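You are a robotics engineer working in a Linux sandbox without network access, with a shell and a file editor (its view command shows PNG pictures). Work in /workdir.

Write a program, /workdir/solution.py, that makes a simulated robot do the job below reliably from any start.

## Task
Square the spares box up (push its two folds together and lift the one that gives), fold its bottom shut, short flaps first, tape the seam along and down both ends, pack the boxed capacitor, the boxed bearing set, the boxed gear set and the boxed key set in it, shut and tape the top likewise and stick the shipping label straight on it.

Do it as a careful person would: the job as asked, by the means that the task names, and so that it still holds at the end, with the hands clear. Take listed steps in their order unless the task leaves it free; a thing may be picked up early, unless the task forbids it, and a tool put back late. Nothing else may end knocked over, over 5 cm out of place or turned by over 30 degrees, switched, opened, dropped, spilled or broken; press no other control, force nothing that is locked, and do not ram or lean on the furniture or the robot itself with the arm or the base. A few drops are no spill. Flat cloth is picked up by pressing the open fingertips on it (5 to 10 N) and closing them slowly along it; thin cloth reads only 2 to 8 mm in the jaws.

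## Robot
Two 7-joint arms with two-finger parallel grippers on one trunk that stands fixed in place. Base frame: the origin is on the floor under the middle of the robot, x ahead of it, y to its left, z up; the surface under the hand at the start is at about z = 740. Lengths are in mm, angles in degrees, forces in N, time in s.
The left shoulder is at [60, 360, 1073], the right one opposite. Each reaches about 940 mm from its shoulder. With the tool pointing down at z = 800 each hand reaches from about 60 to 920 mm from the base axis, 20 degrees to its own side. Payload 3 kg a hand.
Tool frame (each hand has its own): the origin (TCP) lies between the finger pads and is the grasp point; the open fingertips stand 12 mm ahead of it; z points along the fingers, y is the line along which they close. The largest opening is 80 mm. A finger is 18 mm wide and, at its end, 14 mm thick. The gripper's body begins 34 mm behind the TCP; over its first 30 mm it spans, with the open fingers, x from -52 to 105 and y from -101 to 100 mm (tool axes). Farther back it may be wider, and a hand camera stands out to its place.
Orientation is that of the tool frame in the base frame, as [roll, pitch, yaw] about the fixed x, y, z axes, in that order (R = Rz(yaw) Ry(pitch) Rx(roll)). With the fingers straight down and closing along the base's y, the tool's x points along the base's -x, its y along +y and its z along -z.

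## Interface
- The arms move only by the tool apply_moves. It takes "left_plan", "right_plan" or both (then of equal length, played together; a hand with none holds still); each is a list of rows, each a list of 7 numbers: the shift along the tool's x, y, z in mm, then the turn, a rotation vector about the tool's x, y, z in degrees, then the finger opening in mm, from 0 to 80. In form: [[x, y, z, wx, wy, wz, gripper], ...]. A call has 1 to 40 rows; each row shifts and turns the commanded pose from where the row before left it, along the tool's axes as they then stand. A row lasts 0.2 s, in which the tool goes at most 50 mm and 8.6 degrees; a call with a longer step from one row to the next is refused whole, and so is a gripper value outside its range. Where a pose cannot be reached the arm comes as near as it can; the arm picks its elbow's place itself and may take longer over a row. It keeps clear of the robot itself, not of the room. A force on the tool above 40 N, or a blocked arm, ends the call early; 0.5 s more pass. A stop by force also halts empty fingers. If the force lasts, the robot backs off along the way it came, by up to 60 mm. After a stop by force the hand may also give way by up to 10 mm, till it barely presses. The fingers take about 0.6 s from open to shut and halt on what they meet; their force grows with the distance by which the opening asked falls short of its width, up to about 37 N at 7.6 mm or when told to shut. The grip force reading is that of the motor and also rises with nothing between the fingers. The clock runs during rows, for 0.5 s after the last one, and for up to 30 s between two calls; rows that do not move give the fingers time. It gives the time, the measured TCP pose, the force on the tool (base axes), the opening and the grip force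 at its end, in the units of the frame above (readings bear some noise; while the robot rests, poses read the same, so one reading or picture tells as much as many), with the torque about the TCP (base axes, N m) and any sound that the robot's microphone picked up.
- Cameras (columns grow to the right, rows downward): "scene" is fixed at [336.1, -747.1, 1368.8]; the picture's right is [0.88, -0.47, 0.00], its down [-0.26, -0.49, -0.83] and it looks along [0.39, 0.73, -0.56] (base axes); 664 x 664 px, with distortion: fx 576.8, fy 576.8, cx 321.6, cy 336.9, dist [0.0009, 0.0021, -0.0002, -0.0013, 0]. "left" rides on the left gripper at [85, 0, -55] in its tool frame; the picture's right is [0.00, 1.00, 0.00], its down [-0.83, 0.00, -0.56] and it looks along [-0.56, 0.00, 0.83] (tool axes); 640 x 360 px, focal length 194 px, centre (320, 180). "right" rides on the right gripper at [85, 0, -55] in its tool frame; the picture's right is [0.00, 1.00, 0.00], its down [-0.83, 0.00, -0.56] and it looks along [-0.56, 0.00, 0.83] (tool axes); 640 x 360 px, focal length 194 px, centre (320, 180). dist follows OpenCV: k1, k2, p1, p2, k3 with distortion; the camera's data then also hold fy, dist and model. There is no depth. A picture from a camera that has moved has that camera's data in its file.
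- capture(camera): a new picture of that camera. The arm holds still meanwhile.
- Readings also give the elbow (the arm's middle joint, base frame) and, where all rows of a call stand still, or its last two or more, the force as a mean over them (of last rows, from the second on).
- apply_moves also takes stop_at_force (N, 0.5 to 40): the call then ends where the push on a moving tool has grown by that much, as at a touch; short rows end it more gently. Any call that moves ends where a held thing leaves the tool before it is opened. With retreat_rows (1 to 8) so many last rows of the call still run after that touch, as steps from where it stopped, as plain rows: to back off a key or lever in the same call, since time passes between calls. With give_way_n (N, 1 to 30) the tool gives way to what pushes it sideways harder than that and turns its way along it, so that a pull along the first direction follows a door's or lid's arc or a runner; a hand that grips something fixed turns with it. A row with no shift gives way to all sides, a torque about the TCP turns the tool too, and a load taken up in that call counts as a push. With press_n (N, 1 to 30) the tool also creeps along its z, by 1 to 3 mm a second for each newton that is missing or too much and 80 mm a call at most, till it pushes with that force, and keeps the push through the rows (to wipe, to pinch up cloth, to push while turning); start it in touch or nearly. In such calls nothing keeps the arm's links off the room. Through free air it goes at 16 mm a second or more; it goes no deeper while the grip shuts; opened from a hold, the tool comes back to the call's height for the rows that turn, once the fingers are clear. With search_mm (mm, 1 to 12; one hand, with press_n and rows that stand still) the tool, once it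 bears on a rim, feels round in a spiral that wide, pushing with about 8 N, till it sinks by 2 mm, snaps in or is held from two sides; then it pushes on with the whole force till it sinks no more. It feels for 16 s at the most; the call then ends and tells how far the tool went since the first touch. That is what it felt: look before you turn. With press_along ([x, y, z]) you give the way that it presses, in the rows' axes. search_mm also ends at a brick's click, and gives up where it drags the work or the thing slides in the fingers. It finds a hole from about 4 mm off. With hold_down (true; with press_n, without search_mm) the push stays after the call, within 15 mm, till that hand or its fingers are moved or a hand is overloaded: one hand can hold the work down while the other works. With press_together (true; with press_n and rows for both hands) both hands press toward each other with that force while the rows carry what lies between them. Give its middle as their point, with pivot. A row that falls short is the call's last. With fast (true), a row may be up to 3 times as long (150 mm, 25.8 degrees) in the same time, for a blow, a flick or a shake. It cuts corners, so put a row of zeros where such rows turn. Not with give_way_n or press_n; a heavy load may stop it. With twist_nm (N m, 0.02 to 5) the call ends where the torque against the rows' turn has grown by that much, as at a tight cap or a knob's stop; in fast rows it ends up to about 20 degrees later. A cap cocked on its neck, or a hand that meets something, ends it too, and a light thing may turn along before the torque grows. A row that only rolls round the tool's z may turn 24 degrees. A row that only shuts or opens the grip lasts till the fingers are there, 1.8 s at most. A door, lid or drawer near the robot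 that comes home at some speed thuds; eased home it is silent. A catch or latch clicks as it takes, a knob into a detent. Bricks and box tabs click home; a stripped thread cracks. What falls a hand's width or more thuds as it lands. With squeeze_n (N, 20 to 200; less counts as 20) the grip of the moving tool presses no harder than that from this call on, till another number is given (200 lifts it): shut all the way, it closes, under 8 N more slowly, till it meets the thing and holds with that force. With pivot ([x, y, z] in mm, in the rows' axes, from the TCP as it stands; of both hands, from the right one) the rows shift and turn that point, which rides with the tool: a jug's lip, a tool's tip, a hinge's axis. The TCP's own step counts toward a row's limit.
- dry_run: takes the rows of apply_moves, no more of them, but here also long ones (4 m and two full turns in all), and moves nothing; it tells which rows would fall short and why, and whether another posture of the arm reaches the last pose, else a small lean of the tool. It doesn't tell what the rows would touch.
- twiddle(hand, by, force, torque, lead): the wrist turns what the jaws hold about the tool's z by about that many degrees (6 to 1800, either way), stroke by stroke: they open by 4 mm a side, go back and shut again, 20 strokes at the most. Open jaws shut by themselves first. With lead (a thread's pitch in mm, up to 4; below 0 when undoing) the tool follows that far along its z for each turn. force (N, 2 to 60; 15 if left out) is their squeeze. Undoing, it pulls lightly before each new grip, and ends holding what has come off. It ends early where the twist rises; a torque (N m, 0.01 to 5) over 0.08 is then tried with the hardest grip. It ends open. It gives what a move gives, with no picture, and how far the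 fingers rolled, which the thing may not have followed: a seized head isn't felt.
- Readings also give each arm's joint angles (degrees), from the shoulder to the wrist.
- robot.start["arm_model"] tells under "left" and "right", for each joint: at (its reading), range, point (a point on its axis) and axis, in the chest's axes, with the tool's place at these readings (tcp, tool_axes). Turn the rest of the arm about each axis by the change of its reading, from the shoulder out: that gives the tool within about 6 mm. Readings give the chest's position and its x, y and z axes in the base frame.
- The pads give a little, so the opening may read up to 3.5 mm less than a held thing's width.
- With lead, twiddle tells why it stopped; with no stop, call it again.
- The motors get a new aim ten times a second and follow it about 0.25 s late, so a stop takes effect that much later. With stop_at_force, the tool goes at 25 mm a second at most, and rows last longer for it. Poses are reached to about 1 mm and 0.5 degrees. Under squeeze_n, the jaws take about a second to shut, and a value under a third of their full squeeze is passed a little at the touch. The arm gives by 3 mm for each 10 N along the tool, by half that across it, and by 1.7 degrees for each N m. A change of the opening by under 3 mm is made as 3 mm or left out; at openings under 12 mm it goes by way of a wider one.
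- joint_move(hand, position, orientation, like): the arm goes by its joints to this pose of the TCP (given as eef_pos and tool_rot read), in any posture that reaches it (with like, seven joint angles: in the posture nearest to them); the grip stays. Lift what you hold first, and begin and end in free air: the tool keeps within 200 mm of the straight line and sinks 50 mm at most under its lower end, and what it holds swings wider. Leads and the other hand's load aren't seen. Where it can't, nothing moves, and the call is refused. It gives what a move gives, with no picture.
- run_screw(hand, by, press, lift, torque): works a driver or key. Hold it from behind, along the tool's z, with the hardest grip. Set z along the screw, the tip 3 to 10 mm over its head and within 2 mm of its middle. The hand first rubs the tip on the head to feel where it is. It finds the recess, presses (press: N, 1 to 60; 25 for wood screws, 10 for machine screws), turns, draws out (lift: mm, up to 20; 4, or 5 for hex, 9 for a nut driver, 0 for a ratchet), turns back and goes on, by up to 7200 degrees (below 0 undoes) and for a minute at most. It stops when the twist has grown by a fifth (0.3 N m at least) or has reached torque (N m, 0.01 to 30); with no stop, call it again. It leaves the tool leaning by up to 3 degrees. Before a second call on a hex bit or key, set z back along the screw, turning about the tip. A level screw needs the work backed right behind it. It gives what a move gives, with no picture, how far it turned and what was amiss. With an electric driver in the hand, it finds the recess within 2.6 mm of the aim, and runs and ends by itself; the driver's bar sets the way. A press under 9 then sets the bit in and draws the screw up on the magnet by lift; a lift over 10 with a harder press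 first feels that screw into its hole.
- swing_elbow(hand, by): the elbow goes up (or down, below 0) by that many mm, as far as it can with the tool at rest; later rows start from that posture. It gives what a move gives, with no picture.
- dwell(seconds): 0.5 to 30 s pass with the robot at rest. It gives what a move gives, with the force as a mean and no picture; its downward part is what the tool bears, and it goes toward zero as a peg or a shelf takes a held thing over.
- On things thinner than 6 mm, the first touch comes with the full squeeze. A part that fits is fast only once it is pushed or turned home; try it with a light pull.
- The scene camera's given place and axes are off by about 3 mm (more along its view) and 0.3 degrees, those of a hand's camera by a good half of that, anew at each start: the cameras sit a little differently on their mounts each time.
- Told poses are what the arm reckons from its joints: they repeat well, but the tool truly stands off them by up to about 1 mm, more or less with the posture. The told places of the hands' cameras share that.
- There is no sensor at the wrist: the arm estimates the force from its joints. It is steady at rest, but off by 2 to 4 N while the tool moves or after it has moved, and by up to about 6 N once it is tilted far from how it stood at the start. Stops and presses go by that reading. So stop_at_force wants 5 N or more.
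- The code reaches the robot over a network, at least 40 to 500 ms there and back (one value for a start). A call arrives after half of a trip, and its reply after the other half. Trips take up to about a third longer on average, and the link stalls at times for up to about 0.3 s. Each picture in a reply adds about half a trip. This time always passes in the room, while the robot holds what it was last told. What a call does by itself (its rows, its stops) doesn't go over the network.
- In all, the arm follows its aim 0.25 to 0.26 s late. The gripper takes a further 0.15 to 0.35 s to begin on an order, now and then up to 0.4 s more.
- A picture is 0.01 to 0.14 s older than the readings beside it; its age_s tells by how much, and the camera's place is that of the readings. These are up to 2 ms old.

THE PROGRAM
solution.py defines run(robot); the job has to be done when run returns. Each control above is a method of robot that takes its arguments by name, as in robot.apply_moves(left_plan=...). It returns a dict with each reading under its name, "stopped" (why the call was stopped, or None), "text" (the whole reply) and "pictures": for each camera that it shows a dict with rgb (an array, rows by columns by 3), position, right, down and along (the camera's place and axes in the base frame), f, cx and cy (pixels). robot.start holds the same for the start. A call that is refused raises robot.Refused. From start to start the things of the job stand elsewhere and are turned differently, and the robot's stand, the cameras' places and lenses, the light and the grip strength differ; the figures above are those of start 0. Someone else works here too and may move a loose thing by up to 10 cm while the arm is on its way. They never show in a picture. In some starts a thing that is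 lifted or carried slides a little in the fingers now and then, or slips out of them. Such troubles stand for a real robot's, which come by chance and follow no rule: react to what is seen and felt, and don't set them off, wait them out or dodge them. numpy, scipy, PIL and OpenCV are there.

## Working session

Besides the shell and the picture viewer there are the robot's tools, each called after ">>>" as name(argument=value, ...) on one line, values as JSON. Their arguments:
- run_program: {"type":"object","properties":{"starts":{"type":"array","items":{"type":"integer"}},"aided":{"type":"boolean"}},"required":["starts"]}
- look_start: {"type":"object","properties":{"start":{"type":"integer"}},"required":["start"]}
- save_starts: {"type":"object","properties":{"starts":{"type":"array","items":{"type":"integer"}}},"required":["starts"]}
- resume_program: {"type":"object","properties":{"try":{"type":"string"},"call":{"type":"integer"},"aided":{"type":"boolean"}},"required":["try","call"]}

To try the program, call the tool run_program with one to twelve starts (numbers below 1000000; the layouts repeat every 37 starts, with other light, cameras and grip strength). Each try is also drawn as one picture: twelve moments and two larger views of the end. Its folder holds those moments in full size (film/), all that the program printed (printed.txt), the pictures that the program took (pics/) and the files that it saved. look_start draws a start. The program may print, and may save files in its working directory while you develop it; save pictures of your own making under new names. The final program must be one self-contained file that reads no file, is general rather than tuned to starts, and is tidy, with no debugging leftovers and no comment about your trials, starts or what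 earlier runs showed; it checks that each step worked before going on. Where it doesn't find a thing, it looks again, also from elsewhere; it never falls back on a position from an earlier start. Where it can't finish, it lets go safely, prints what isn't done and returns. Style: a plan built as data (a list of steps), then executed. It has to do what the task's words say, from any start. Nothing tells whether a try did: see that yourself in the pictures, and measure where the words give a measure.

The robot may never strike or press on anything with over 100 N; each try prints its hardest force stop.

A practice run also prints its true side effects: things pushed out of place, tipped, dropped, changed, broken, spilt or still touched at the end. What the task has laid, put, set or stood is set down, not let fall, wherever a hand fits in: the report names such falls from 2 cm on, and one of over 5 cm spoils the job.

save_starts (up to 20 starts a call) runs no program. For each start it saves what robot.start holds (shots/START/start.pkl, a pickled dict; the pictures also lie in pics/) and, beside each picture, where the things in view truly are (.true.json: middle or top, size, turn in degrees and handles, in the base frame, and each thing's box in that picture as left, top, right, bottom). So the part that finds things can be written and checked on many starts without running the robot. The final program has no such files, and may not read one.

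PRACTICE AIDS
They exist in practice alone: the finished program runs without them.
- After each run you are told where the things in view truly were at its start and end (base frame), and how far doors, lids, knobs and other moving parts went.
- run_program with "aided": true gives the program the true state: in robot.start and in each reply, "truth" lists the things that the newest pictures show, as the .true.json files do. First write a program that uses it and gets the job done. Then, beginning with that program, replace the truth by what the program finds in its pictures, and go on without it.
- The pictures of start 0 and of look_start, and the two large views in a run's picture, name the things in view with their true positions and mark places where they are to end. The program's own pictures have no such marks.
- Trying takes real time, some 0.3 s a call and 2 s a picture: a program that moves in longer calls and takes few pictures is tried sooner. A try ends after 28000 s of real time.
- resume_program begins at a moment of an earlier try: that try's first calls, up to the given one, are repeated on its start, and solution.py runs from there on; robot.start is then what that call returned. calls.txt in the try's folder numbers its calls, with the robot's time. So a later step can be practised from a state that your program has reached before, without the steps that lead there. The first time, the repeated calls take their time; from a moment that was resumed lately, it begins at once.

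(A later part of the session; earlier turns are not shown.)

```bash
cd /workdir && cat src/30_vision.py
```

```text
# ---------------------------------------------------------------------------- seeing

def chroma(rgb):
    rgb = rgb + 4.0
    return np.log(rgb[..., [0, 2]] / rgb[..., 1:2])


def hand_grey(picture):
    """Colour cast of a hand camera, read off the hand's body at the picture's lower edge."""
    return chroma(np.median(picture["rgb"][350:358, 200:440].reshape(-1, 3), axis=0))


class View:
    """A hand camera's picture, as maps that tell how much each pixel looks like something."""

    def __init__(self, picture, grey, opening):
        self.eye = np.array(picture["position"], float)
        self.axes = np.array([picture[key] for key in ("right", "down", "along")], float)
        self.focal, self.centre = picture["f"], np.array([picture["cx"], picture["cy"]], float)
        rgb = cv2.GaussianBlur(picture["rgb"].astype(np.float32), (0, 0), 0.6)
        self.chroma = (chroma(rgb) - grey).astype(np.float32)
        self.warmth = self.chroma[..., 0] - self.chroma[..., 1]
        self.light = np.log(rgb.mean(axis=2) + 4.0)
        rows, columns = np.indices(self.light.shape)
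        off = np.abs(columns - self.centre[0]) - 0.95 * opening
        self.hidden = (rows > 340) | ((rows > 228) & (off > -10) & (off < 45 + (rows - 228)))
        self.hidden[[0, -1]] = self.hidden[:, [0, -1]] = True

    def pixels(self, points):
        local = (points - self.eye) @ self.axes.T
        return self.centre + self.focal * local[..., :2] / np.maximum(local[..., 2:], 1.0)

    def points(self, pixels, height):
        """Where the rays through some pixels meet the level plane at a height above the table."""
        rays = (pixels - self.centre) / self.focal @ self.axes[:2] + self.axes[2]
        return self.eye + rays * (TABLE + height - self.eye[2]) / np.minimum(rays[..., 2:], -1e-3)

    def read(self, image, points):
        """Values of a map at a table of points; NaN where they are out of sight."""
        where = self.pixels(points).astype(np.float32)
        image = np.where(self.hidden, np.nan, image).astype(np.float32)
        return cv2.remap(image, where, None, cv2.INTER_LINEAR, borderValue=np.nan)

    def like(self, colours, others):
        near, far = (np.min([np.linalg.norm(self.chroma - COLOUR[name], axis=2) for name in names], axis=0)
                     for names in (colours, others))
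        return ramp(far / (near + far + 1e-6), 0.25, 0.75)

    def only(self, colour):
        return self.like([colour], [name for name in COLOUR if name != colour])

    def card(self):
        return ramp(self.warmth, 0.06, 0.36) - ramp(self.warmth, 0.75, 1.0)

    def red(self):
        return self.like(["red"], ["table", "card", "tape", "orange"])

    def tinted(self, colour):
        """The hue of a boxed part, even where it is pale, with the white print on it filled in."""
        hue = unit(np.array(COLOUR[colour]))

        def strength(chroma):
            return chroma @ hue - 1.5 * np.abs(chroma @ (hue[1], -hue[0]))

        plain = max(strength(np.array(COLOUR[name])) for name in ("grey", "table", "card", "slate"))
        coloured = ramp(strength(self.chroma) - plain, 0.1, 0.3)
        return cv2.morphologyEx(coloured.astype(np.float32), cv2.MORPH_CLOSE, np.ones((7, 7)))

    def label(self):
        bright = ramp(self.light - cv2.dilate(self.light, np.ones((25, 25))), -0.9, -0.4)
        return smoothed(self.like(["grey"], ["table", "card", "slate"]) * bright)

    def carton(self, colour):
        """A boxed part of a colour, with the white labels that it bears."""
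        others = [name for name in COLOUR if name not in ("grey", "slate", "tape", colour)]
        return smoothed(np.maximum(self.like(["grey", colour], others), self.tinted(colour)))


def smoothed(image):
    """A map without its narrow gaps and its thin lines."""
    image = cv2.morphologyEx(image.astype(np.float32), cv2.MORPH_CLOSE, np.ones((3, 3)))
    return cv2.morphologyEx(image, cv2.MORPH_OPEN, np.ones((3, 3)))


def edge_points(shape, spacing):
    """Points along all edges of a shape, and the directions of these edges."""
    starts = np.vstack(shape)
    edges = np.vstack([np.roll(polygon, 1, axis=0) for polygon in shape]) - starts
    counts = np.ceil(np.linalg.norm(edges, axis=1) / spacing).astype(int)
    shares = np.concatenate([(np.arange(count) + 0.5) / count for count in counts])
    starts, edges = np.repeat(starts, counts, axis=0), np.repeat(edges, counts, axis=0)
    return starts + edges * shares[:, None], edges


def outline(view, shape, frame, spacing):
    """Which edge points of a shape a view sees on its outline, and the way inward from them."""
    cover = np.zeros(view.light.shape, np.uint8)
    for polygon in shape:
        corners = view.pixels(frame.place(polygon)).clip(-2e3, 2e3)
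        cv2.fillConvexPoly(cover, np.round(corners * 16).astype(np.int32), 1, shift=4)
    points, edges = edge_points(shape, spacing)
    rays = points - frame.local(view.eye)
    normals = unit(np.cross(edges, rays) + 1e-9)
    probe = normals * 2.0 * np.linalg.norm(rays, axis=1, keepdims=True) / view.focal
    ahead, behind = view.read(cover, frame.place([points + probe, points - probe]))
    keep = np.abs(ahead - behind) > 0.6
    return keep, normals[keep] * np.sign(ahead - behind)[keep, None]


def contrast(view, image, pairs, poses):
    """For each pose (x, y, yaw), the summed fall of a map from inner to outer points."""
    sums = []
    for chunk in np.array_split(poses, len(poses) // 4000 + 1):
        x, y, c, s = chunk[:, :1], chunk[:, 1:2], cos(chunk[:, 2:]), sin(chunk[:, 2:])
        inner, outer = (view.read(image, np.stack(np.broadcast_arrays(
            x + c * a - s * b, y + s * a + c * b, TABLE + z), axis=-1)) for a, b, z in pairs.transpose(0, 2, 1))
        sums.append(np.nansum(np.clip(inner - outer, -1, 1), axis=1))
    return np.concatenate(sums)


def fit(evidence, shape, guess, reach=(20, 20), swing=10, coarse=6.0):
    """Find a shape by its outline, within reach of a guess and turned by swing at most.

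    evidence is a list of (view, map). Returns the frame and the share of the outline that fits.
    """
    radius = max(np.hypot(*polygon[:, :2].T).max() for polygon in shape)
    pitch = coarse
    while True:
        angle = np.degrees(pitch / radius)
        ranges = [np.arange(-(span // size), span // size + 1) * size
                  for span, size in zip((*reach, swing), (pitch, pitch, angle))]
        poses = np.stack(np.meshgrid(*ranges), axis=-1).reshape(-1, 3) + (guess.x, guess.y, guess.yaw)
        total, count = np.zeros(len(poses)), 0
        for view, image in evidence:
            pixel = np.linalg.norm(guess.at() - view.eye) / view.focal
            spacing = radius / (6 if pitch == coarse else 16)
            keep, inward = outline(view, shape, guess, spacing)
            if keep.any():
                points, gap = edge_points(shape, spacing)[0][keep], inward * max(pitch, 2 * pixel)
                total += contrast(view, image, np.stack([points + gap, points - gap]), poses)
                count += keep.sum()
        if count < 8:
            return guess, 0.0
        guess, quality = Frame(*poses[total.argmax()]), total.max() / count
        if pitch < 2.5:
            return guess, quality
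        reach, swing, pitch = (1.6 * pitch, 1.6 * pitch), 1.6 * angle, pitch / 2


def edge_distance(image):
    """For each pixel of a map, how many pixels it lies inside (or, below zero, outside) its patches."""
    mask = (cv2.resize(image, None, fx=2, fy=2) > 0.5).astype(np.uint8)
    inside, outside = (cv2.distanceTransform(part, cv2.DIST_L2, 5) for part in (mask, 1 - mask))
    return cv2.resize(inside - outside - (mask - 0.5), None, fx=0.5, fy=0.5, interpolation=cv2.INTER_AREA) / 2


def refine(evidence, shape_of, frame, angles=(), spacing=9.0):
    """Settle a frame, and the angles that its shape depends on, on the edges in some maps.

    Returns both, and the share of the outline that then lies on an edge.
    """
    fields = [(view, edge_distance(image)) for view, image in evidence]
    first = values = np.array([*astuple(frame), *angles])

    def misses(values):
        points = Frame(*values[:3]).place(edge_points(shape_of(*values[3:]), spacing)[0])
        return np.concatenate([map_coordinates(field, view.pixels(points[keep]).T[::-1], order=1, mode="nearest")
                               for (view, field), keep in zip(fields, keeps)] + [(values - first) / 25])

    for _ in range(2):
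        keeps = [outline(view, shape_of(*values[3:]), Frame(*values[:3]), spacing)[0] for view, _ in fields]
        values = least_squares(misses, values, loss="cauchy", f_scale=1.5, max_nfev=15, bounds=(first - 45, first + 45),
                               diff_step=0.1 / np.maximum(np.abs(values), 1e-3)).x
    return Frame(*values[:3]), values[3:], np.mean(np.exp(-(misses(values) / 2.5) ** 2))


def match(evidence, stance, form, guess, reach, swing, coarse):
    """Place, stance, form and quality of the opened box, starting from a guess of its form and place."""
    frame, _ = fit(evidence, stance.shape(form), guess, (reach, reach), swing, coarse)
    frame, angles, quality = refine(evidence, lambda *angles: stance.shape(Form(*angles)), frame, astuple(form))
    return frame, stance, Form(*angles), quality


def table_edge(view):
    """x of the table's front edge."""
    xs, ys = np.arange(250.0, 650.0, 2.0), view.eye[1] + np.arange(-300.0, 300.0, 10.0)
    grid = np.stack(np.broadcast_arrays(xs[:, None], ys, TABLE), axis=-1)
    seen = np.nan_to_num(view.read(view.only("table"), grid)).mean(axis=1)
    return xs[np.argmax(seen > 0.5 * seen.max())]


def slot_side(views, frame):
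    """Above zero if the slots between the upper flaps of the flat box lie toward -u."""
    across = np.r_[-118:-60:4, 62:120:4]
    depth = np.zeros(2)
    for view in views:
        for i, side in enumerate((-1, 1)):
            grid = np.array([[frame.at(side * along, b, 9) for b in across] for along in range(23, 48)])
            light = view.read(view.light, grid)
            dips = np.median(light, axis=0) - light.min(axis=0)
            depth[i] += np.nansum(dips)
    return depth[0] - depth[1]


def blobs(view, image, height, least):
    """Places and areas (mm²) of the patches of a map, largest first, at a height above the table."""
    mask = ((image > 0.6) & ~view.hidden).astype(np.uint8)
    _, _, stats, centres = cv2.connectedComponentsWithStats(mask)
    found = []
    for pixels, point in zip(stats[1:, cv2.CC_STAT_AREA], view.points(centres[1:], height)):
        area = pixels * ((point - view.eye) @ view.axes[2] / view.focal) ** 2
        if area > least and pixels > 8:
            found.append((area, point))
    return [point for _, point in sorted(found, key=lambda blob: -blob[0])]
```

```bash
cd /workdir && cat src/40_arms.py
```

```text
# ---------------------------------------------------------------------------- moving
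# A waypoint is (TCP position, tool axes, finger opening or None to keep it).

def angle_between(axes, other):
    return np.degrees(Rotation.from_matrix(axes.T @ other).magnitude())


def pieces(start, goal, step, spin):
    """Into how many pieces the way between two waypoints falls, at most step mm and spin degrees each."""
    return int(max(np.linalg.norm(goal[0] - start[0]) / step, angle_between(start[1], goal[1]) / spin) - 1e-6) + 1


def span(hand, position, fingers):
    """How far the wrist is from the shoulder, for a place of the TCP and a direction of the fingers."""
    offset = position - SHOULDER[hand]
    ahead = offset @ fingers
    return np.hypot(np.linalg.norm(offset - ahead * fingers) - 88, ahead - 207)


def reachable(hand, waypoint):
    """A waypoint, shifted toward the shoulder or away from it into easy reach."""
    position, axes, opening = waypoint
    outward = unit((position - 207 * axes[:, 2] - SHOULDER[hand]) * (1, 1, 0))
    for _ in range(3):
        length = span(hand, position, axes[:, 2])
        position = position + outward * (np.clip(length, NEAR, FAR) - length)
    return position, axes, opening


class ArmModel:
    """Kinematics of one arm, to choose postures that leave room in every joint."""

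    EASY, LEEWAY = np.array([10, 10, 5, 120, 0, 65, -45]), np.array([80, 60, 60, 80, 120, 100, 200])
    USUAL = [(10, 10, 5, 120, 0, 65, roll) for roll in (20, -70, -160, 100)]
    UNUSUAL = [(10 - out, 30, out, 120, wrist, 30, roll)
               for out, wrist, roll in product((-40, 0, 40), (-120, 0, 120), (-150, -40, 70))]

    def __init__(self, start, hand):
        model, chest = start["arm_model"][hand], np.array(start["chest position"])
        self.zero, (self.low, self.high) = np.array(model["at"]), np.array(model["range"]).T
        self.points, self.axes = model["point"] + chest, unit(np.array(model["axis"]))
        self.tcp, self.tool = model["tcp"] + chest, np.array(model["tool_axes"]).T

    def forward(self, joints):
        """Tool position and axes, their Jacobian, and the places of the joints."""
        turns = Rotation.from_rotvec(self.axes * (joints - self.zero)[:, None], degrees=True).as_matrix()
        rotation, shift, points, axes = np.eye(3), np.zeros(3), [], []
        for point, axis, own in zip(self.points, self.axes, turns):
            points.append(rotation @ point + shift)
            axes.append(rotation @ axis)
            shift, rotation = shift + rotation @ (point - own @ point), rotation @ own
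        tcp = rotation @ self.tcp + shift
        return tcp, rotation @ self.tool, np.hstack([np.cross(axes, tcp - points) / 300, axes]).T, points

    def solve(self, waypoint, joints, easing=20):
        """Joint angles for a waypoint near the given ones, and by how much they miss it.

        For some rounds, the joints also ease away from their ends.
        """
        for count in range(easing + 10):
            tcp, axes, jacobian, _ = self.forward(joints)
            miss = np.r_[(waypoint[0] - tcp) / 300, Rotation.from_matrix(waypoint[1] @ axes.T).as_rotvec()]
            inverse = jacobian.T @ np.linalg.inv(jacobian @ jacobian.T + 1e-4 * np.eye(6))
            relief = -0.1 * ((2 * joints - self.low - self.high) / (self.high - self.low)) ** 7 * (count < easing)
            change = inverse @ miss + relief - inverse @ jacobian @ relief
            size = np.abs(change).max()
            joints = np.clip(joints + np.degrees(change) * min(1, 0.3 / (size + 1e-9)), self.low, self.high)
            if size < 2e-3:
                break
        return joints, 300 * np.linalg.norm(miss)

    def follow(self, joints, path):
        """Go through a path with the least motion of the joints, as the robot does.

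        Returns the last joint angles, and how much the arm had to strain and how awkward it was on average.
        """
        places = list(path[:1])
        for start, goal in zip(path, path[1:]):
            twist = Rotation.from_matrix(start[1].T @ goal[1]).as_rotvec()
            places += [(start[0] + (goal[0] - start[0]) * share, start[1] @ Rotation.from_rotvec(twist * share).as_matrix())
                       for share in np.linspace(0, 1, pieces(start, goal, 45, 8) + 1)[1:]]
        strain, awkwardness = 0.0, 0.0
        for place in places:
            before, (joints, miss) = joints, self.solve(place, joints, 1)
            room = min((joints - self.low).min(), (self.high - joints).min(), joints[3] - 30)
            from_trunk = np.linalg.norm(np.linspace(*self.forward(joints)[3][3:5], 5)[:, :2], axis=1).min()
            excesses = 10 * (miss - 1), (12 - room) / 2, (np.abs(joints - before).max() - 20) / 4, (190 - from_trunk) / 5
            strain = max(strain, np.maximum(excesses, 0).sum())
            awkwardness += np.sum(((joints - self.EASY) / self.LEEWAY) ** 2) / len(places)
            if strain > 500:
                break
        return joints, strain, awkwardness

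    def effort(self, joints, way, work):
        """How hard it is to go along a way from some joint angles, and then through the waypoints of the work."""
        joints, strain, _ = self.follow(joints, way)
        return strain if strain > 500 else strain + sum(self.follow(joints, work)[1:])

    def posture(self, way, work, enough=3.0):
        """The joint angles with which to begin a way, so that it and the work take least effort; and that effort."""
        found = []
        for seeds in (self.USUAL, self.UNUSUAL):
            for seed in seeds:
                joints, miss = self.solve(way[0], np.array(seed, float))
                if all(np.abs(joints - other).max() > 15 for other, _ in found):
                    found.append((joints, self.effort(joints, way, work) if miss < 2 else 1000 + miss))
            best = min(found, key=lambda option: option[1])
            if best[1] < enough:
                break
        return best


class Arms:
    """Both arms: their readings, their cameras and moves through waypoints."""

    def __init__(self, robot):
        self.robot, self.reply = robot, robot.start
        self.models = {hand: ArmModel(robot.start, hand) for hand in HANDS}
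        self.grey = {hand: hand_grey(robot.start["pictures"][hand]) for hand in HANDS}
        self.aim = {hand: (*self.pose(hand), 80.0) for hand in HANDS}
        self.headroom = CLEAR

    def pose(self, hand):
        axes = Rotation.from_euler("xyz", self.reply[f"{hand}_tool_rot"], degrees=True).as_matrix()
        return np.array(self.reply[f"{hand}_eef_pos"], float), axes

    def force(self, hand):
        return np.array(self.reply[f"{hand}_ft_force"], float)

    def width(self, hand):
        return self.reply[f"{hand}_width"]

    def joints(self, hand):
        return np.array(self.reply[f"{hand}_joint angles"], float)

    def heard(self, sound):
        return sound in str(self.reply.get("heard"))

    def look(self, hand):
        return View(self.robot.capture(camera=hand)["pictures"][hand], self.grey[hand], self.width(hand))

    def wait(self, seconds):
        self.reply = self.robot.dwell(seconds=seconds)

    def rows(self, paths, step, spin):
        """Rows that take the hands through paths of equal length, and the last waypoints."""
        now, rows = {hand: self.aim[hand] for hand in paths}, {hand: [] for hand in paths}
        for goals in zip(*paths.values()):
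            count = max(pieces(now[hand], goal, step, spin) for hand, goal in zip(paths, goals))
            for hand, goal in zip(paths, goals):
                position, axes, opening = now[hand]
                opening = opening if goal[2] is None else float(goal[2])
                twist = Rotation.from_matrix(axes.T @ goal[1]).as_rotvec(degrees=True) / count
                for _ in range(count):
                    rows[hand].append([*(axes.T @ (goal[0] - position) / count).tolist(), *twist.tolist(), opening])
                    axes = axes @ Rotation.from_rotvec(twist, degrees=True).as_matrix()
                now[hand] = (goal[0], goal[1], opening)
        return rows, now

    def move(self, paths, step=45, spin=8, rest=0, **options):
        """Follow paths with at most step mm and spin degrees a row, then rest for some rows.

        With stop_at_force it tells whether something was touched; any other stop is trouble.
        """
        rows, ends = self.rows(paths, step, spin)
        for hand in rows:
            rows[hand] += [[0.0] * 6 + [ends[hand][2]]] * rest
        for first in range(0, len(rows[hand]), 40):
            plans = {f"{hand}_plan": rows[hand][first:first + 40] for hand in rows}
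            try:
                self.reply = self.robot.apply_moves(**plans, **options)
                stop, refusal = self.reply["stopped"], "out of reach" if "out of reach" in self.reply["text"] else None
            except self.robot.Refused as error:
                stop, refusal = None, error
            if stop or refusal:
                self.aim.update({hand: (*self.pose(hand), rows[hand][first][6]) for hand in paths})
                if stop and "force" in stop and "stop_at_force" in options:
                    return True
                raise (Trouble if stop else Refusal)(f"the {' and the '.join(paths)} hand stopped ({stop or refusal})")
        self.aim.update(ends)
        return False

    def go(self, hand, *waypoints, **options):
        return self.move({hand: waypoints}, **options)

    def both(self, path, **options):
        """Move each hand through the waypoints that a function gives for it."""
        return self.move({hand: path(hand) for hand in HANDS}, **options)

    def grip(self, hands, opening, **options):
        self.move({hand: [shifted(self.aim[hand], opening=opening)] for hand in hands}, rest=2, **options)

    def over(self, hand, waypoint):
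        return reachable(hand, raised(waypoint, self.headroom))

    def is_low(self, hand):
        return self.aim[hand][0][2] < TABLE + self.headroom - 3

    def rise(self, hands):
        paths = {hand: [self.over(hand, self.aim[hand])] for hand in hands if self.is_low(hand)}
        if paths:
            self.move(paths)

    def swing(self, hand, waypoint, like):
        position, axes, _ = waypoint
        try:
            self.reply = self.robot.joint_move(
                hand=hand, position=position.tolist(), like=like.tolist(),
                orientation=Rotation.from_matrix(axes).as_euler("xyz", degrees=True).tolist())
        except self.robot.Refused as refusal:
            raise Refusal(f"the {hand} arm cannot swing round ({refusal})") from None
        arrived = not self.reply["stopped"]
        self.aim[hand] = (*((position, axes) if arrived else self.pose(hand)), self.aim[hand][2])
        if not arrived:
            raise Trouble(f"the {hand} arm stopped ({self.reply['stopped']})")

    def cross(self, goals):
        self.move({hand: [self.over(hand, self.aim[hand]), self.over(hand, goal), goal] for hand, goal in goals.items()})
        self.aim.update({hand: (self.pose(hand)[0], *self.aim[hand][1:]) for hand in goals})

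    def travel(self, goals, ahead=lambda hand: []):
        """Take hands up, over everything on the table and down to their goals.

        An arm swings into another posture on the way if that suits the goal and the waypoints ahead of it better.
        Where the robot refuses the way, the hands go one by one by way of their parking places.
        """
        def plan(hand, via):
            return via, *self.models[hand].posture([via, self.over(hand, goals[hand]), goals[hand]], [goals[hand], *ahead(hand)])

        try:
            for hand, goal in goals.items():
                aim, about = self.aim[hand], angle_between(self.aim[hand][1], goal[1]) > 120
                direct = np.inf if about else self.models[hand].effort(
                    self.joints(hand), [aim, self.over(hand, aim), self.over(hand, goal), goal], [goal, *ahead(hand)])
                if direct > 2:
                    via, joints, effort = plan(hand, self.over(hand, shifted(goal, SIDE[hand] * 70 * Y)))
                    if effort + 1 < direct:
                        self.rise(goals)
                        self.swing(hand, via, joints)
            self.cross(goals)
        except Refusal:
            for hand in goals:
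                with suppress(Refusal):
                    self.go(hand, self.over(hand, self.aim[hand]), self.over(hand, (PARK[hand], *self.aim[hand][1:])))
            for hand, goal in goals.items():
                self.swing(hand, *plan(hand, self.over(hand, (PARK[hand], *goal[1:])))[:2])
                self.cross({hand: goal})

    def travel_both(self, goal, **ahead):
        self.travel({hand: goal(hand) for hand in HANDS}, **ahead)

    def park(self, *hands):
        self.travel({hand: parked(hand) for hand in hands})

    def peer(self, goals, **ahead):
        """Pictures from some hands at their goals, or from as near to these as they come."""
        with suppress(Refusal):
            self.travel({hand: reachable(hand, goal) for hand, goal in goals.items()}, **ahead)
        return [self.look(hand) for hand in goals]
```

```bash
cd /workdir && cat src/50_scene.py
```

```text
# ---------------------------------------------------------------------------- the workbench

@dataclass(frozen=True)
class Thing:
    """Something on the table: how it looks, and where and with which hands to search for it."""
    name: str
    shape: list
    looks: object
    hands: tuple
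    region: Frame
    reach: tuple
    swing: float
    footprint: tuple
    least: float


FLAT = Thing("flat box", FLAT_BOX, View.card, HANDS, Frame(630, -80, 0), (200, 300), 90, (370, 255), 0.5)
TRAY = Thing("picking board", BOARD, View.card, ("left",), Frame(670, 290, 0), (220, 220), 90, BOARD_SIZE[:2], 0.4)
GUN = Thing("tape gun", GUN_RED, View.red, ("right",), Frame(630, -450, 0), (200, 200), 60, (307, 130), 0.45)
FEEDER = Thing("label", LABEL, View.label, HANDS, Frame(840, -290, 0), (170, 210), 50, (150, 125, 15), 0.6)


@dataclass(frozen=True)
class Carton:
    """How a boxed part lies: its length, width and height so, and the height of what it lies on."""
    size: tuple
    foot: float

    @property
    def shape(self):
        return cuboid(*self.size[:2], self.foot, self.foot + self.size[2])


@dataclass(frozen=True)
class Load:
    """What a hand carries: how wide it is, and the waypoint at which it can be put back, if any."""
    width: float
    home: tuple = None


class Bench:
    """What is known about the table and the things on it."""

    def __init__(self, robot):
        self.arms = Arms(robot)
        self.edge = None
        self.places = {}
        self.box, self.stance, self.form = None, LYING, Form(0)
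        self.views = []
        self.gun_home, self.gun_leeway = None, 32.0
        self.loads = {}

    @property
    def mid(self):
        return self.stance.mid(self.form)

    def holds(self, hand):
        return hand in self.loads and abs(self.arms.width(hand) + 1 - self.loads[hand].width) < 5

    def take(self, hand, name, grip, load, squeeze):
        """Lower the open hand to a waypoint and shut it on a thing."""
        if self.arms.go(hand, grip, step=5, stop_at_force=9):
            raise Trouble(f"the hand met the {name} instead of taking it")
        self.arms.grip([hand], 0, squeeze_n=squeeze)
        self.loads[hand] = load
        if not self.holds(hand):
            raise Trouble(f"the hand missed the {name}")

    def release(self, hand, gap):
        self.arms.grip([hand], min(80, self.loads[hand].width + gap), squeeze_n=200)
        del self.loads[hand]

    def put_back(self, hand):
        """Set what a hand carries down where it belongs, and lift the hand clear."""
        arms, home = self.arms, self.loads[hand].home
        arms.go(hand, shifted(home, 150 * Z), spin=6, step=35)
        arms.go(hand, shifted(home, 22 * Z), step=20)
        arms.go(hand, shifted(home, -3 * Z), step=3, stop_at_force=8)
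        self.release(hand, 30)
        arms.go(hand, shifted(home, 70 * Z), step=25)

    def views_from(self, x, y, height):
        """Pictures from both hands, with their cameras toward the robot."""
        goals = {hand: (np.array([x, y + SIDE[hand] * 240, TABLE + height]), tool(-Z, -X), 80) for hand in HANDS}
        return dict(zip(HANDS, self.arms.peer(goals)))

    def views_of(self, frame, height, hands=HANDS):
        """Pictures of a place from its left and from its right."""
        self.views = self.arms.peer({hand: (frame.at(up=height) + SIDE[hand] * 125 * Y - 25 * X, tool(-Z, SIDE[hand] * Y), 80)
                                     for hand in hands})
        return self.views

    def search(self, things):
        """Find things from high up, from one place after the other until all are seen."""
        for x, y in ((470, -50), (600, -130), (600, 100), (400, 0)):
            views = self.views_from(x, y, 410)
            self.edge = self.edge or np.mean([table_edge(view) for view in views.values()])
            for thing in list(things):
                evidence = [(views[hand], thing.looks(views[hand])) for hand in thing.hands]
                frame, quality = fit(evidence, thing.shape, thing.region, thing.reach, thing.swing, 12)
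                if quality > thing.least:
                    self.places[thing.name] = frame
                    things = [other for other in things if other is not thing]
            if not things:
                return
        raise Trouble("not found: " + ", ".join(thing.name for thing in things))

    def see(self, thing, hand, path):
        """Look closely at a thing. For a place of it, path gives the waypoint to look from and those that follow."""
        for _ in range(4):
            guess = self.places[thing.name]
            first, *rest = path(guess)
            evidence = [(view, thing.looks(view)) for view in self.arms.peer({hand: first}, ahead=lambda _: rest)]
            frame, quality = fit(evidence, thing.shape, guess, (120, 120), 45, 8)
            if quality < thing.least:
                self.search([thing])
                continue
            self.places[thing.name] = frame = refine(evidence, lambda: thing.shape, frame, spacing=5)[0]
            if frame.distance(guess) < 20 and abs(frame.yaw - guess.yaw) < 12:
                return frame
        raise Trouble(f"the {thing.name} is not to be seen")

    def find_part(self, view, part, least):
        """The carton and its place that fit a view best, or None. It may lie on any face, on or off the board."""
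        evidence, (length, width, height) = [(view, view.carton(part.colour))], part.size
        board, best, found = self.places[TRAY.name], least, None
        for blob in blobs(view, view.tinted(part.colour), 35, 50)[:5]:
            if (span("left", blob, -Z) > 860 or self.box.holds(blob, 2 * HALF_LONG + 40, 2 * HALF_WIDE + 20)
                    or self.places[GUN.name].holds(blob, *GUN.footprint)):
                continue
            foot = BOARD_SIZE[2] * board.holds(blob, BOARD_SIZE[0] + 20, BOARD_SIZE[1] + 20)
            for size, yaw in product((part.size, (length, height, width), (width, height, length)), (0, 90)):
                carton = Carton(size, foot)
                place, contrast = fit(evidence, carton.shape, Frame(*blob[:2], yaw), (40, 40), 45, 7)
                place, _, quality = refine(evidence, lambda: carton.shape, place, spacing=4)
                score = contrast * quality * (1 if size == part.size else 0.85)
                if score > best:
                    best, found = score, (carton, place)
        return found

    def see_part(self, part, stance):
        """Search for a boxed part, then look at it from the waypoint that stance gives for it."""
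        board = self.places[TRAY.name]
        for x, y, height in ((board.x - 60, board.y, 190), (board.x - 90, board.y, 340), (470, 230, 380), (520, -20, 380)):
            goal, guess = (np.array([x, y, TABLE + height]), tool(-Z, -X), 80), None
            for _ in range(4):
                found = self.find_part(*self.arms.peer({"left": goal}), part, 0.36 if guess else 0.15)
                if not found:
                    break
                if guess and found[1].distance(guess) < 20:
                    return found
                goal, guess = stance(*found), found[1]
        raise Trouble(f"the {part.name} is not to be seen")

    def see_flat_box(self):
        """Look at the flat box; u comes to point from the fold that lies on the table to the other."""
        for _ in range(3):
            guess = self.places[FLAT.name]
            views = self.views_of(guess, CLEAR)
            evidence = [(view, view.card()) for view in views]
            box, quality = fit(evidence, FLAT_BOX, guess, (130, 130), 90, 14)
            if quality < FLAT.least:
                self.search([FLAT])
                continue
            box = refine(evidence, lambda: FLAT_BOX, box)[0]
            self.places[FLAT.name] = self.box = box.moved(by=180 * (slot_side(views, box) < 0))
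            if box.distance(guess) < 50:
                return self.box
        raise Trouble("the flat box is not to be seen")

    def see_box(self, hands=HANDS, stance=None, **angles):
        """Look at the opened box.

        The keywords give the angles to try for what has changed in its form, and a new stance that it may be in.
        """
        forms = [replace(Form() if stance else self.form, **dict(zip(angles, values))) for values in product(*angles.values())]
        states = [(stance or self.stance, form) for form in forms] + [(self.stance, self.form)] * bool(stance)
        for _ in range(3):
            guess = self.box
            evidence = [(view, view.card()) for view in self.views_of(guess, 370, hands)]
            for search in ((24, 9, 6), (130, 90, 14)):
                *state, quality = max((match(evidence, *state, guess, *search) for state in states), key=lambda found: found[-1])
                if quality > 0.55:
                    break
            else:
                break
            self.box, self.stance, self.form = state
            if self.box.distance(guess) < 50:
                return self.form
        raise Trouble("the box is not where, or not as, it should be")

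    def watch_box(self, hand):
        """See with one hand whether the box is still where it was, and park that hand."""
        box, form = self.box, self.form
        self.see_box([hand])
        self.form = form
        if self.box.distance(box) < 9 and abs(self.box.yaw - box.yaw) < 4:
            self.box = box
        self.arms.park(hand)

    def roomiest(self, x, yaws, oblongs, work, keep_free=(), turns=(0,)):
        """A place for the box, if possible at x and the first of some yaws, with room and within easy reach.

        oblongs (length, width) about the box have to be free, also while it passes through some turns.
        work lists (hand, place of the TCP, direction of the fingers) about it.
        """
        obstacles = np.vstack([self.places[thing.name].place(border(*thing.footprint))
                               for thing in (TRAY, GUN, FEEDER)] + list(keep_free))
        halves = np.array(oblongs)[:, None] / 2

        def merit(frame):
            room = min((np.abs(frame.moved(by=angle).local(obstacles)[:, :2]) - halves).max(axis=2).min() for angle in turns)
            overhang = self.edge - frame.place(rectangle(2 * HALF_LONG, 2 * HALF_WIDE, 0))[:, 0].min()
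            strain = 0.0
            for hand, place, fingers in work:
                position, fingers = frame.place(place), unit(frame.place(fingers) - frame.at())
                length, from_trunk = span(hand, position, fingers), np.linalg.norm((position - 207 * fingers)[:2])
                strain += max(length - FAR, NEAR - length, 0) + max(190 - from_trunk, 0) + 0.01 * length
            return (0.4 * min(room, 45) + 3 * min(room - 8, 0) - strain - 0.5 * max(overhang + 12, 0)
                    - 0.1 * abs(frame.x - x) - 0.3 * abs(frame.yaw - yaws[0]))

        xs = max(self.edge + 65, 500) + np.arange(0, 170, 15)
        return max((Frame(*values) for values in product(xs, range(-270, 170, 15), yaws)), key=merit)

    def flat_spot(self, box):
        """Where the flat box can be pushed open and stood up, turned toward that as far as it can be at one go."""
        yaw = box.yaw + np.clip(-90 - box.yaw, -80, 80)
        work = [("left", (-47, -170, 150), (0, 4, -1)), ("left", (-92, 77, 250), -Z)] if yaw == -90 else [("left", Z, -Z)]
        return self.roomiest(590, [yaw], [(380, 255), (440, 100)], work, turns=steps(box.yaw - yaw, 0, 15))

    def spot(self, lengthwise):
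        """Where the standing box has room for the work on it, lengthwise or crosswise to the robot."""
        if not lengthwise:
            return self.roomiest(560, [-90], [(300, 200), (420, 60)], [("left", (-92, 77, 250), -Z), ("right", (92, -77, 250), -Z)])
        mid, yaws = self.mid, [0, -5, -10, -15]
        work = [("right", (207, 0, mid + 195), Y), ("right", (-262, 0, mid + 190), Y),
                ("left", (20, 57, mid + 60), (0, -2, -3)), ("left", (0, 48, mid + 150), -Z)]
        if self.stance == BOTTOM_UP:
            return self.roomiest(600, yaws, [(290, 170), (150, 400)], work)
        peeling = self.places[FEEDER.name].place(border(180, 145, -140, 42))
        return self.roomiest(600, yaws, [(250, 190), (420, 60)], work + [("left", (48, -22, 120), (0, -2, -3))], [peeling])

    def packing_spot(self):
        gripping = self.places[TRAY.name].place(border(BOARD_SIZE[0] + 100, BOARD_SIZE[1] + 100))
        return self.roomiest(560, [PACKING_YAW], [(227, 170)], [("left", (17, -16, 55), (-1, 0, -4))], [gripping])


def survey(bench):
    bench.search([FLAT, TRAY, GUN, FEEDER])


def is_surveyed(bench):
    return all(thing.name in bench.places for thing in (FLAT, TRAY, GUN, FEEDER))
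```

```bash
cd /workdir && cat src/60_box.py
```

```text
# ---------------------------------------------------------------------------- squaring the box up

def drag_flat_box(arms, box, goal):
    """Press the flat box with both hands, slide it to a place and turn it there."""
    line = Frame(box.x, box.y, -90 - (goal.yaw - box.yaw) / 2)
    there = Frame(goal.x, goal.y, line.yaw)

    def press(frame, hand, height):
        outward, lean = -SIDE[hand] * frame.u, 12 * ramp(span(hand, line.at(up=50), -Z), 690, 740)
        return tips_at(frame.at(0, -45, height) + 100 * outward, leaning(outward, lean), outward, 40)

    arms.travel_both(lambda hand: press(line, hand, 90))
    arms.both(lambda hand: [press(line, hand, 20)], step=25)
    arms.both(lambda hand: [press(line, hand, 6)], step=4, rest=1)
    path = [there.moved(by=angle) for angle in steps(0, goal.yaw - box.yaw, 6)]
    arms.both(lambda hand: [press(frame, hand, 6) for frame in path], step=14)
    arms.both(lambda hand: [press(path[-1], hand, 30)], step=15)


def place_flat_box(bench):
    """Bring the flat box to lie across the table, bottom flaps toward the robot, with room at its folds."""
    for _ in range(7):
        box = bench.see_flat_box().facing(-90, 360)
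        goal = bench.flat_spot(box)
        if abs(box.yaw + 90) < 6 and box.distance(goal) < 22:
            return
        drag_flat_box(bench.arms, box, goal)
        bench.places[FLAT.name] = goal
    raise Trouble("the flat box does not follow the hands")


def fold_pushers(box, corner, roll, push):
    """Waypoints of two shut hands that hold the box by its outer folds at a corner angle.

    At roll 0 the box rests on its short wall, at 1 the folds are level, at 2 it rests on its long wall.
    """
    long, short = 2 * HALF_LONG, 2 * HALF_WIDE
    level = np.degrees(np.arctan2(long * sin(corner), short + long * cos(corner)))
    tilt = np.interp(roll, [0, 1, 2], [0, level, corner])
    foot = box.at(HALF_LONG - HALF_WIDE, 0, CARD + 1 + 2 * min(roll, 2 - roll))
    folds = {"left": foot + long * (Z * sin(corner - tilt) - box.u * cos(corner - tilt)),
             "right": foot + short * (Z * sin(tilt) + box.u * cos(tilt))}
    inward = unit(folds["right"] - folds["left"]) * (push - 1.4 * CARD * min(1.41, 1 / cos(corner / 2)) * sin(corner / 2))
    leans = {"left": np.clip((corner - 60) * 0.5, 0, 36), "right": np.clip((corner - 90) * 0.3, 0, 10)}
    waypoints = {}
    for hand in HANDS:
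        outward = -SIDE[hand] * box.u
        camera, _, fingers = tool(leaning(outward, leans[hand]), outward).T
        waypoints[hand] = tips_at(folds[hand] + SIDE[hand] * inward + 3 * fingers + 9 * camera, fingers, camera, 0)
    return waypoints


def open_box(bench):
    """Push the folds together, lift the one that gives and bend the creases past square."""
    arms = bench.arms
    place_flat_box(bench)
    box = bench.box

    def follow(states, **options):
        arms.both(lambda hand: [fold_pushers(box, *state)[hand] for state in states], **options)

    apart = fold_pushers(box, 0, 0, -11)
    arms.travel_both(lambda hand: shifted(apart[hand], 90 * Z, 0))
    arms.both(lambda hand: [shifted(apart[hand], 18 * Z)], step=25)
    if arms.both(lambda hand: [apart[hand]], step=4, stop_at_force=12):
        raise Trouble("a hand met something beside the flat box")
    follow([(0, 0, 7)], step=3, rest=2)
    follow([(corner, 0, 8) for corner in range(2, 17, 2)], step=6, rest=2)
    follow([(corner, ramp(corner, 16, 46), 8 - 5 * ramp(corner, 16, 50)) for corner in range(18, 131, 4)], step=12)
    arms.wait(6)
    follow([(corner, 2 - ramp(corner, 40, 90), 3) for corner in range(126, 39, -4)], step=15)
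    arms.both(lambda hand: [shifted(arms.aim[hand], -SIDE[hand] * 40 * box.u)], step=10)
    bench.box = box.moved(-25)


def is_open(bench):
    return bench.see_box(corner=(30, 55)).corner > 30


def pinch(box, hand, mid, opening=None, lift=0.0, corner=90.0, along=85.0, lean=0.0, spread=0.0):
    """The waypoint at which a hand holds a long flap of the standing box near its upper corner."""
    side, slant = SIDE[hand], HALF_WIDE + CARD / 2
    hinge = box.at(side * (slant * cos(corner) - along), side * slant * sin(corner), mid + LONG_HINGE)
    bend = turn(box.u, -side * spread)
    axes = bend @ tool(leaning(-side * box.u, lean), -side * box.u)
    return hinge + bend @ Z * (FLAP - 6 + lift), axes, opening


def check_pinch(arms, hands):
    for hand in hands:
        if not 1.2 < arms.width(hand) < 6:
            raise Trouble(f"the {hand} hand does not hold its flap")


def stand_box(bench):
    """Take the lying box by its upper long flap and stand it on its top flaps."""
    arms, box, corner = bench.arms, bench.box, bench.form.corner
    goal, lying, standing = bench.spot(lengthwise=False), LYING.mid(bench.form), BOTTOM_UP.mid(bench.form)

    def hold(share, lift=0.0, opening=None):
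        frame = box.toward(goal, share)
        position, axes, _ = pinch(frame, "left", 0, lift=lift, corner=corner, along=92)
        tip = turn(frame.u, 90 * (1 - share))
        height = np.interp(share, [0, 0.2, 0.8, 1], [lying, 165, 165, standing + 8])
        return frame.at(up=height) + tip @ (position - frame.at()), turn(frame.u, -14 * (1 - share)) @ tip @ axes, opening

    arms.travel({"left": shifted(hold(0, 45), 70 * Z, 45), "right": parked("right")})
    arms.go("left", hold(0, 45), step=25)
    if arms.go("left", hold(0), step=5, stop_at_force=10):
        raise Trouble("the hand met the flap instead of taking it")
    arms.grip(["left"], 0)
    check_pinch(arms, ["left"])
    arms.go("left", *[hold(share) for share in steps(0.1, 1, 0.1)], step=20, spin=5, rest=2)
    check_pinch(arms, ["left"])
    arms.go("left", shifted(hold(1), -8 * Z), step=3, rest=1)
    arms.grip(["left"], 40)
    bench.box = goal


def is_standing(bench):
    bench.see_box(stance=BOTTOM_UP, corner=(55, 75))
    return bench.stance == BOTTOM_UP


def take_flaps(bench, ahead, **stance):
    """Pinch both long flaps of the standing box; ahead gives for each hand where it will take its flap."""
    arms, spread = bench.arms, {"left": -bench.form.left, "right": -bench.form.right}

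    def hold(hand, opening=None, lift=0.0):
        return pinch(bench.box, hand, bench.mid, opening, lift, bench.form.corner, spread=max(0, spread[hand]), **stance)

    arms.travel_both(lambda hand: hold(hand, 50, 45), ahead=lambda hand: [hold(hand), *ahead(hand)])
    if arms.both(lambda hand: [hold(hand)], step=5, stop_at_force=10):
        raise Trouble("a hand met a flap instead of taking it")
    arms.grip(HANDS, 0)
    check_pinch(arms, HANDS)


def release_flaps(arms):
    arms.grip(HANDS, 44)
    arms.both(lambda hand: [shifted(arms.aim[hand], -45 * arms.aim[hand][1][:, 2])], step=25)


def square_box(bench):
    """Bend the standing box past square by its long flaps, so that it stays square."""
    arms, stance = bench.arms, {"along": 92, "lean": 15}
    start, goal, corner = bench.box, bench.spot(lengthwise=False), bench.form.corner
    farthest = 132 if corner < 90 else 75

    def hold(box, corner, hand):
        return pinch(box, hand, bench.mid, corner=corner, **stance)

    take_flaps(bench, lambda hand: [hold(goal, farthest, hand)], **stance)
    arms.both(lambda hand: [hold(start.toward(goal, share), corner + (farthest - corner) * share, hand)
                            for share in steps(0, 1, 0.08)], step=10, rest=10)
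    arms.both(lambda hand: [hold(goal, angle, hand) for angle in steps(farthest, 90, 6)], step=10, rest=2)
    release_flaps(arms)
    bench.box = goal


def is_square(bench):
    return abs(bench.see_box(corner=(70, 90)).corner - 90) < 3


def slide_box(bench, goal, spreads=()):
    """Take the standing box by its long flaps, set these upright, slide the box to a place and spread them there."""
    arms = bench.arms
    bench.box = start = bench.box.facing(-45)
    take_flaps(bench, lambda hand: [pinch(start, hand, bench.mid)] + [pinch(goal, hand, bench.mid, spread=angle)
                                                                      for angle in (0, *spreads)])
    arms.both(lambda hand: [pinch(start, hand, bench.mid, corner=bench.form.corner)], step=7, spin=5)
    arms.both(lambda hand: [pinch(start.toward(goal, share), hand, bench.mid) for share in steps(0, 1, 0.06)],
              step=15, rest=1)
    bench.box = goal
    for first, last in zip((0, *spreads), spreads):
        arms.both(lambda hand: [pinch(goal, hand, bench.mid, spread=angle) for angle in steps(first, last, 5)],
                  step=7, rest=12 if last > first else 1)
    release_flaps(arms)


def turn_box(bench, lengthwise):
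    slide_box(bench, bench.spot(lengthwise))


def is_turned(bench, lengthwise):
    bench.see_box(right=(0, -20), left=(0, -20))
    goal = bench.spot(lengthwise)
    return abs(wrap(bench.box.yaw - goal.yaw, 180)) < 6 and bench.box.distance(goal) < 18


def turn_over(bench):
    """Clamp the box between both hands, by its long walls, and roll it end over end."""
    arms, box = bench.arms, bench.box.facing(0)
    grip_height, height = 97.0, bench.mid + LID + 1

    def clamp(hand, angle, gap, lift):
        inward, camera, lean = -SIDE[hand] * box.v, turn(box.v, angle) @ -Z, 11 * cos(angle)
        up = (HALF_LONG + CARD) * sin(angle) + max(grip_height * cos(angle), (grip_height - height) * cos(angle))
        tips = box.at(up=up + lift) - inward * (HALF_WIDE + CARD + 7 * abs(sin(lean)) + gap)
        return tips_at(tips, inward * cos(lean) + camera * sin(lean), camera, 80)

    arms.travel_both(lambda hand: clamp(hand, 0, 45, 120))
    if arms.both(lambda hand: [clamp(hand, 0, 20, 30), clamp(hand, 0, 10, 0)], step=25):
        raise Trouble("a hand met something beside the box")
    arms.both(lambda hand: [clamp(hand, 0, -4, 0)], step=4, rest=2)
    arms.both(lambda hand: [clamp(hand, angle, -4, 12) for angle in range(0, 181, 6)], step=15)
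    arms.both(lambda hand: [clamp(hand, 180, -4, -2)], step=3, rest=2)
    arms.both(lambda hand: [clamp(hand, 180, 20, 0), clamp(hand, 180, 60, 200)], step=25)


def is_upright(bench):
    bench.see_box(stance=UPRIGHT)
    return bench.stance == UPRIGHT
```

```bash
cd /workdir && cat src/70_flaps.py
```

```text
# ---------------------------------------------------------------------------- folding and taping

def arc(start, end, radius, clearance):
    """Places (inward, up) from a hinge for a fingertip that folds its flap through some angles."""
    return [(radius * sin(angle) - clearance * cos(angle), radius * cos(angle) + clearance * sin(angle))
            for angle in steps(start, end, 10)]


def fold_short_flaps(bench):
    """Fold both short flaps at once, well past level, so that they spring back less."""
    arms, box = bench.arms, bench.box.facing(-90)

    def tip(hand, inward, up):
        outward = -SIDE[hand] * box.u
        point = box.at(up=bench.mid + SHORT_HINGE + up) + outward * (HALF_LONG - inward)
        return tips_at(point, leaning(outward, 48), -box.v, 0)

    arms.travel_both(lambda hand: tip(hand, -60, 110))
    arms.both(lambda hand: [tip(hand, -36, 45)], step=25)
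    arms.both(lambda hand: [tip(hand, *place) for place in arc(-15, 116, 42, 10)], step=10, rest=2)
    arms.wait(15)
    arms.both(lambda hand: [tip(hand, 20, 40), tip(hand, -10, 110)], step=25)


def are_short_flaps_in(bench):
    return bench.see_box(short=(0, 65)).short > 22


def long_flap_tip(bench, hand, inward, up, lean=55, opening=50):
    """The waypoint of a hand at a place (inward, up) from the hinge of the long flap on its side."""
    outward = SIDE[hand] * bench.box.v
    point = bench.box.at(up=bench.mid + LONG_HINGE + up) + outward * (HALF_WIDE - inward)
    return tips_at(point, leaning(outward, lean), outward, opening)


def fold_right_flap(bench):
    """Hold both short flaps down with the open left hand and fold the first long flap over them."""
    arms, left, right = bench.arms, *(partial(long_flap_tip, bench, hand) for hand in HANDS)
    arms.travel({"left": left(27, 110, 0, 80), "right": right(-70, 130)})
    arms.move({"left": [left(27, 40, 0, 80)], "right": [right(-50, 58)]}, step=25)
    arms.go("left", left(27, -10, 0, 80), step=8)
    arms.go("left", left(27, -27, 0, 80), step=4)
    arms.go("right", *[right(*place) for place in arc(-25, 85, 58, 9)], step=6, rest=2)
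    arms.go("left", left(27, 110, 0, 80), step=25)
    arms.go("right", right(10, 50), right(-30, 130), step=25)


def is_right_flap_in(bench):
    return bench.see_box(short=(85,), right=(5, 45)).right > 30


def fold_left_flap(bench):
    """Hold the box by pressing the first long flap shut, and fold the second one."""
    arms, left, right = bench.arms, *(partial(long_flap_tip, bench, hand) for hand in HANDS)
    arms.travel({"left": left(-70, 130), "right": right(35, 110, 0)})
    arms.move({"left": [left(-50, 58)], "right": [right(35, 45, 0)]}, step=25)
    arms.go("right", right(35, 12, 0), step=8)
    arms.go("right", right(35, -3, 0), step=3, rest=2)
    arms.go("left", *[left(*place) for place in arc(-25, 85, 58, 9)], left(50, 8), step=6, rest=10)
    arms.move({"left": [left(10, 50), left(-30, 130)], "right": [right(20, 60, 0), right(-30, 130, 0)]}, step=25)


def is_left_flap_in(bench):
    return bench.see_box(short=(85,), right=(50,), left=(5, 50)).left > 30


def gun_grip(gun, lift=0.0, opening=None):
    return gun.at(*GUN_GRIP, GUN_GRIP_HEIGHT + lift), tool(-Z, -gun.u), opening


def resting_place(bench, gun):
    """Where the gun goes after use: where it lay, or just beside that if the hand needs the room for the label."""
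    feeder = bench.places[FEEDER.name]
    along, across, _ = feeder.local(gun.at(*GUN_HUB))
    shift = np.clip(across + 95, 0, bench.gun_leeway) * (along > -280)
    bench.gun_leeway -= shift
    return Frame(*(gun.at() - shift * feeder.v)[:2], gun.yaw)


def take_gun(bench):
    gun = bench.see(GUN, "right", lambda gun: [shifted(gun_grip(gun, 130), 25 * gun.u, 80), gun_grip(gun)])
    bench.gun_home = bench.gun_home or resting_place(bench, gun)
    bench.arms.go("right", gun_grip(gun, 55, 56), step=25)
    bench.take("right", GUN.name, gun_grip(gun), Load(GUN_HANDLE_WIDTH, gun_grip(bench.gun_home)), 200)
    bench.arms.go("right", gun_grip(gun, 150), step=15)


def put_gun_back(bench):
    bench.put_back("right")
    bench.places[GUN.name], bench.gun_home = bench.gun_home, None


def return_gun(bench):
    """Fetch the tape gun if it has slipped from the hand on its way."""
    if bench.gun_home:
        take_gun(bench)
        put_gun_back(bench)


def is_gun_back(bench):
    return bench.gun_home is None


class Strip:
    """One strip of tape: up the far end, along the seam and down the near end of the box.

    The right hand leads the gun's roller a little into the card, and the arm's give makes the pressure.
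    The left hand holds the long flaps shut.
    """

    END, TOP = HALF_LONG + CARD + ROLLER, LONG_HINGE + CARD + ROLLER
    STEEP, SHALLOW = 100, 36
    LEVER = np.array([GUN_GRIP[0] - GUN_ROLLER[0], GUN_ROLLER[1] - GUN_GRIP[1], 0.0])

    def __init__(self, bench):
        self.arms, self.box, self.mid = bench.arms, bench.box.facing(0), bench.mid
        self.aside = self.box.at(60, -300, CLEAR), tool(self.box.v, -self.box.u), None
        self.lead = np.zeros(3)
        self.unloaded = None

    def roller(self, along, up, pitch):
        axes = tool(self.box.v, Z * sin(pitch) - self.box.u * cos(pitch))
        return self.box.at(along, 0, self.mid + up) + self.lead - axes @ self.LEVER, axes, None

    def roll(self, *places, **options):
        self.arms.go("right", *[self.roller(*place) for place in places], **options)

    def hover(self, *places):
        """Move free of the card, and note what the arm feels there."""
        self.roll(*places, step=6, rest=2)
        self.unloaded = self.arms.force("right")

    def lay(self, places, normal, push, give):
        """Roll through places, leading the roller so deep that it pushes with a force (give is in mm per N)."""
        felt = 0.0
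        for place in places:
            for _ in range(2 if felt > push / 2 else 7):
                self.roll(place, step=6, rest=3)
                felt = (self.arms.force("right") - self.unloaded) @ normal
                self.lead -= normal * np.clip((push - felt) * give, -4, 4)
                if felt > 0.78 * push:
                    break
            if felt < 1.5 or abs(self.lead @ normal) > 28:
                raise Trouble("the roller does not bear on the box")

    def astride(self, up, across=0.0):
        return tips_at(self.box.at(-60, across, self.mid + LID + up), leaning(-self.box.u, 10), -self.box.u, 60)

    def beside(self, up, along=20.0, across=57.0):
        return tips_at(self.box.at(along, across, self.mid + LID + up), leaning(self.box.v, 33), self.box.v, 70)

    def shut_flaps(self):
        self.arms.travel({"left": self.astride(110)})
        self.arms.go("left", self.astride(14), step=15)
        self.arms.go("left", self.astride(-3), step=3)

    def far_end(self):
        self.arms.go("right", self.aside, self.roller(150, 105, self.STEEP - 8), self.roller(143, 25, self.STEEP), spin=6, step=30)
        self.hover((self.END + 10, 9, self.STEEP))
        self.lay([(self.END, up, self.STEEP) for up in steps(9, 46, 13)], self.box.u, 5.3, 1.0)
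        self.hover((self.END + 4, 56, self.STEEP), (self.END + 4, self.TOP + 7, self.STEEP),
                   (HALF_LONG + 3, self.TOP + 7, self.STEEP))

    def seam(self):
        def places(*alongs):
            return [(along, self.TOP, np.interp(along, [-95, 60], [self.SHALLOW, self.STEEP])) for along in alongs]

        self.lay(places(HALF_LONG + 3, 90, 65), Z, 8, 0.35)
        self.arms.go("left", self.astride(30), self.astride(40, 120), self.beside(40, 0, 100), self.beside(15), step=25)
        self.arms.go("left", self.beside(-3), step=4, rest=2)
        self.lead = Z * self.lead[2]
        self.lay(places(*steps(45, -106, 20)), Z, 7, 0.4)

    def near_end(self):
        self.roll((-106, self.TOP + 8, self.SHALLOW), (-self.END - 12, self.TOP + 8, self.SHALLOW), step=6)
        self.lead += 4 * Z
        self.hover((-self.END - 12, 45, self.SHALLOW))
        self.lay([(-self.END, up, self.SHALLOW) for up in steps(45, 13, 12)], -self.box.u, 5.3, 1.0)

    def cut(self):
        """Draw the gun away and tip it, so that the tape parts on its blade."""
        self.roll((-self.END - 20, 13, self.SHALLOW), step=5)
        self.lead *= 0
        self.roll((-150, 25, 45), (-155, 70, 48), step=20)

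    def withdraw(self):
        arms = self.arms
        position, axes, _ = arms.aim["right"]
        low = self.mid + 140 - self.box.local(position + axes @ self.LEVER)[2]
        arms.go("right", shifted(arms.aim["right"], max(0, low) * Z), step=25)
        arms.go("left", shifted(arms.aim["left"], 45 * Z), self.beside(120, 0, 200), step=30)
        arms.go("right", self.aside, spin=6, step=35)


def tape_seam(bench):
    strip = Strip(bench)
    take_gun(bench)
    try:
        for stage in (strip.shut_flaps, strip.far_end, strip.seam, strip.near_end, strip.cut):
            stage()
    finally:
        strip.withdraw()
    put_gun_back(bench)


def is_taped(bench):
    """Tape shows on both sides of the seam, all along it and well down both ends."""
    arms, lid = bench.arms, bench.mid + LID
    bench.see_box(short=(90,), right=(55, 90), left=(55, 90))
    box = bench.box.facing(0)
    for hand, other in (HANDS, HANDS[::-1]):
        end = -SIDE[hand] * (HALF_LONG + CARD)
        arms.park(other)
        view, = arms.peer({hand: (box.at(1.3 * end, SIDE[hand] * 15, lid + 115), tool(-Z, end * box.u), 80)})
        line = [(along, lid) for along in steps(0, 0.95 * end, 10)] + [(end, lid - down) for down in steps(10, 40, 5)]
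        warmth = view.read(view.warmth, box.place([
            [(along, across, up) for across in (-10, 10, -48, 48)] for along, up in line]))
        if not np.nanmin(warmth[:, :2].mean(axis=1)) > np.nanmedian(warmth[:, 2:]) + 0.22:
            return False
    arms.park(hand)
    return True
```

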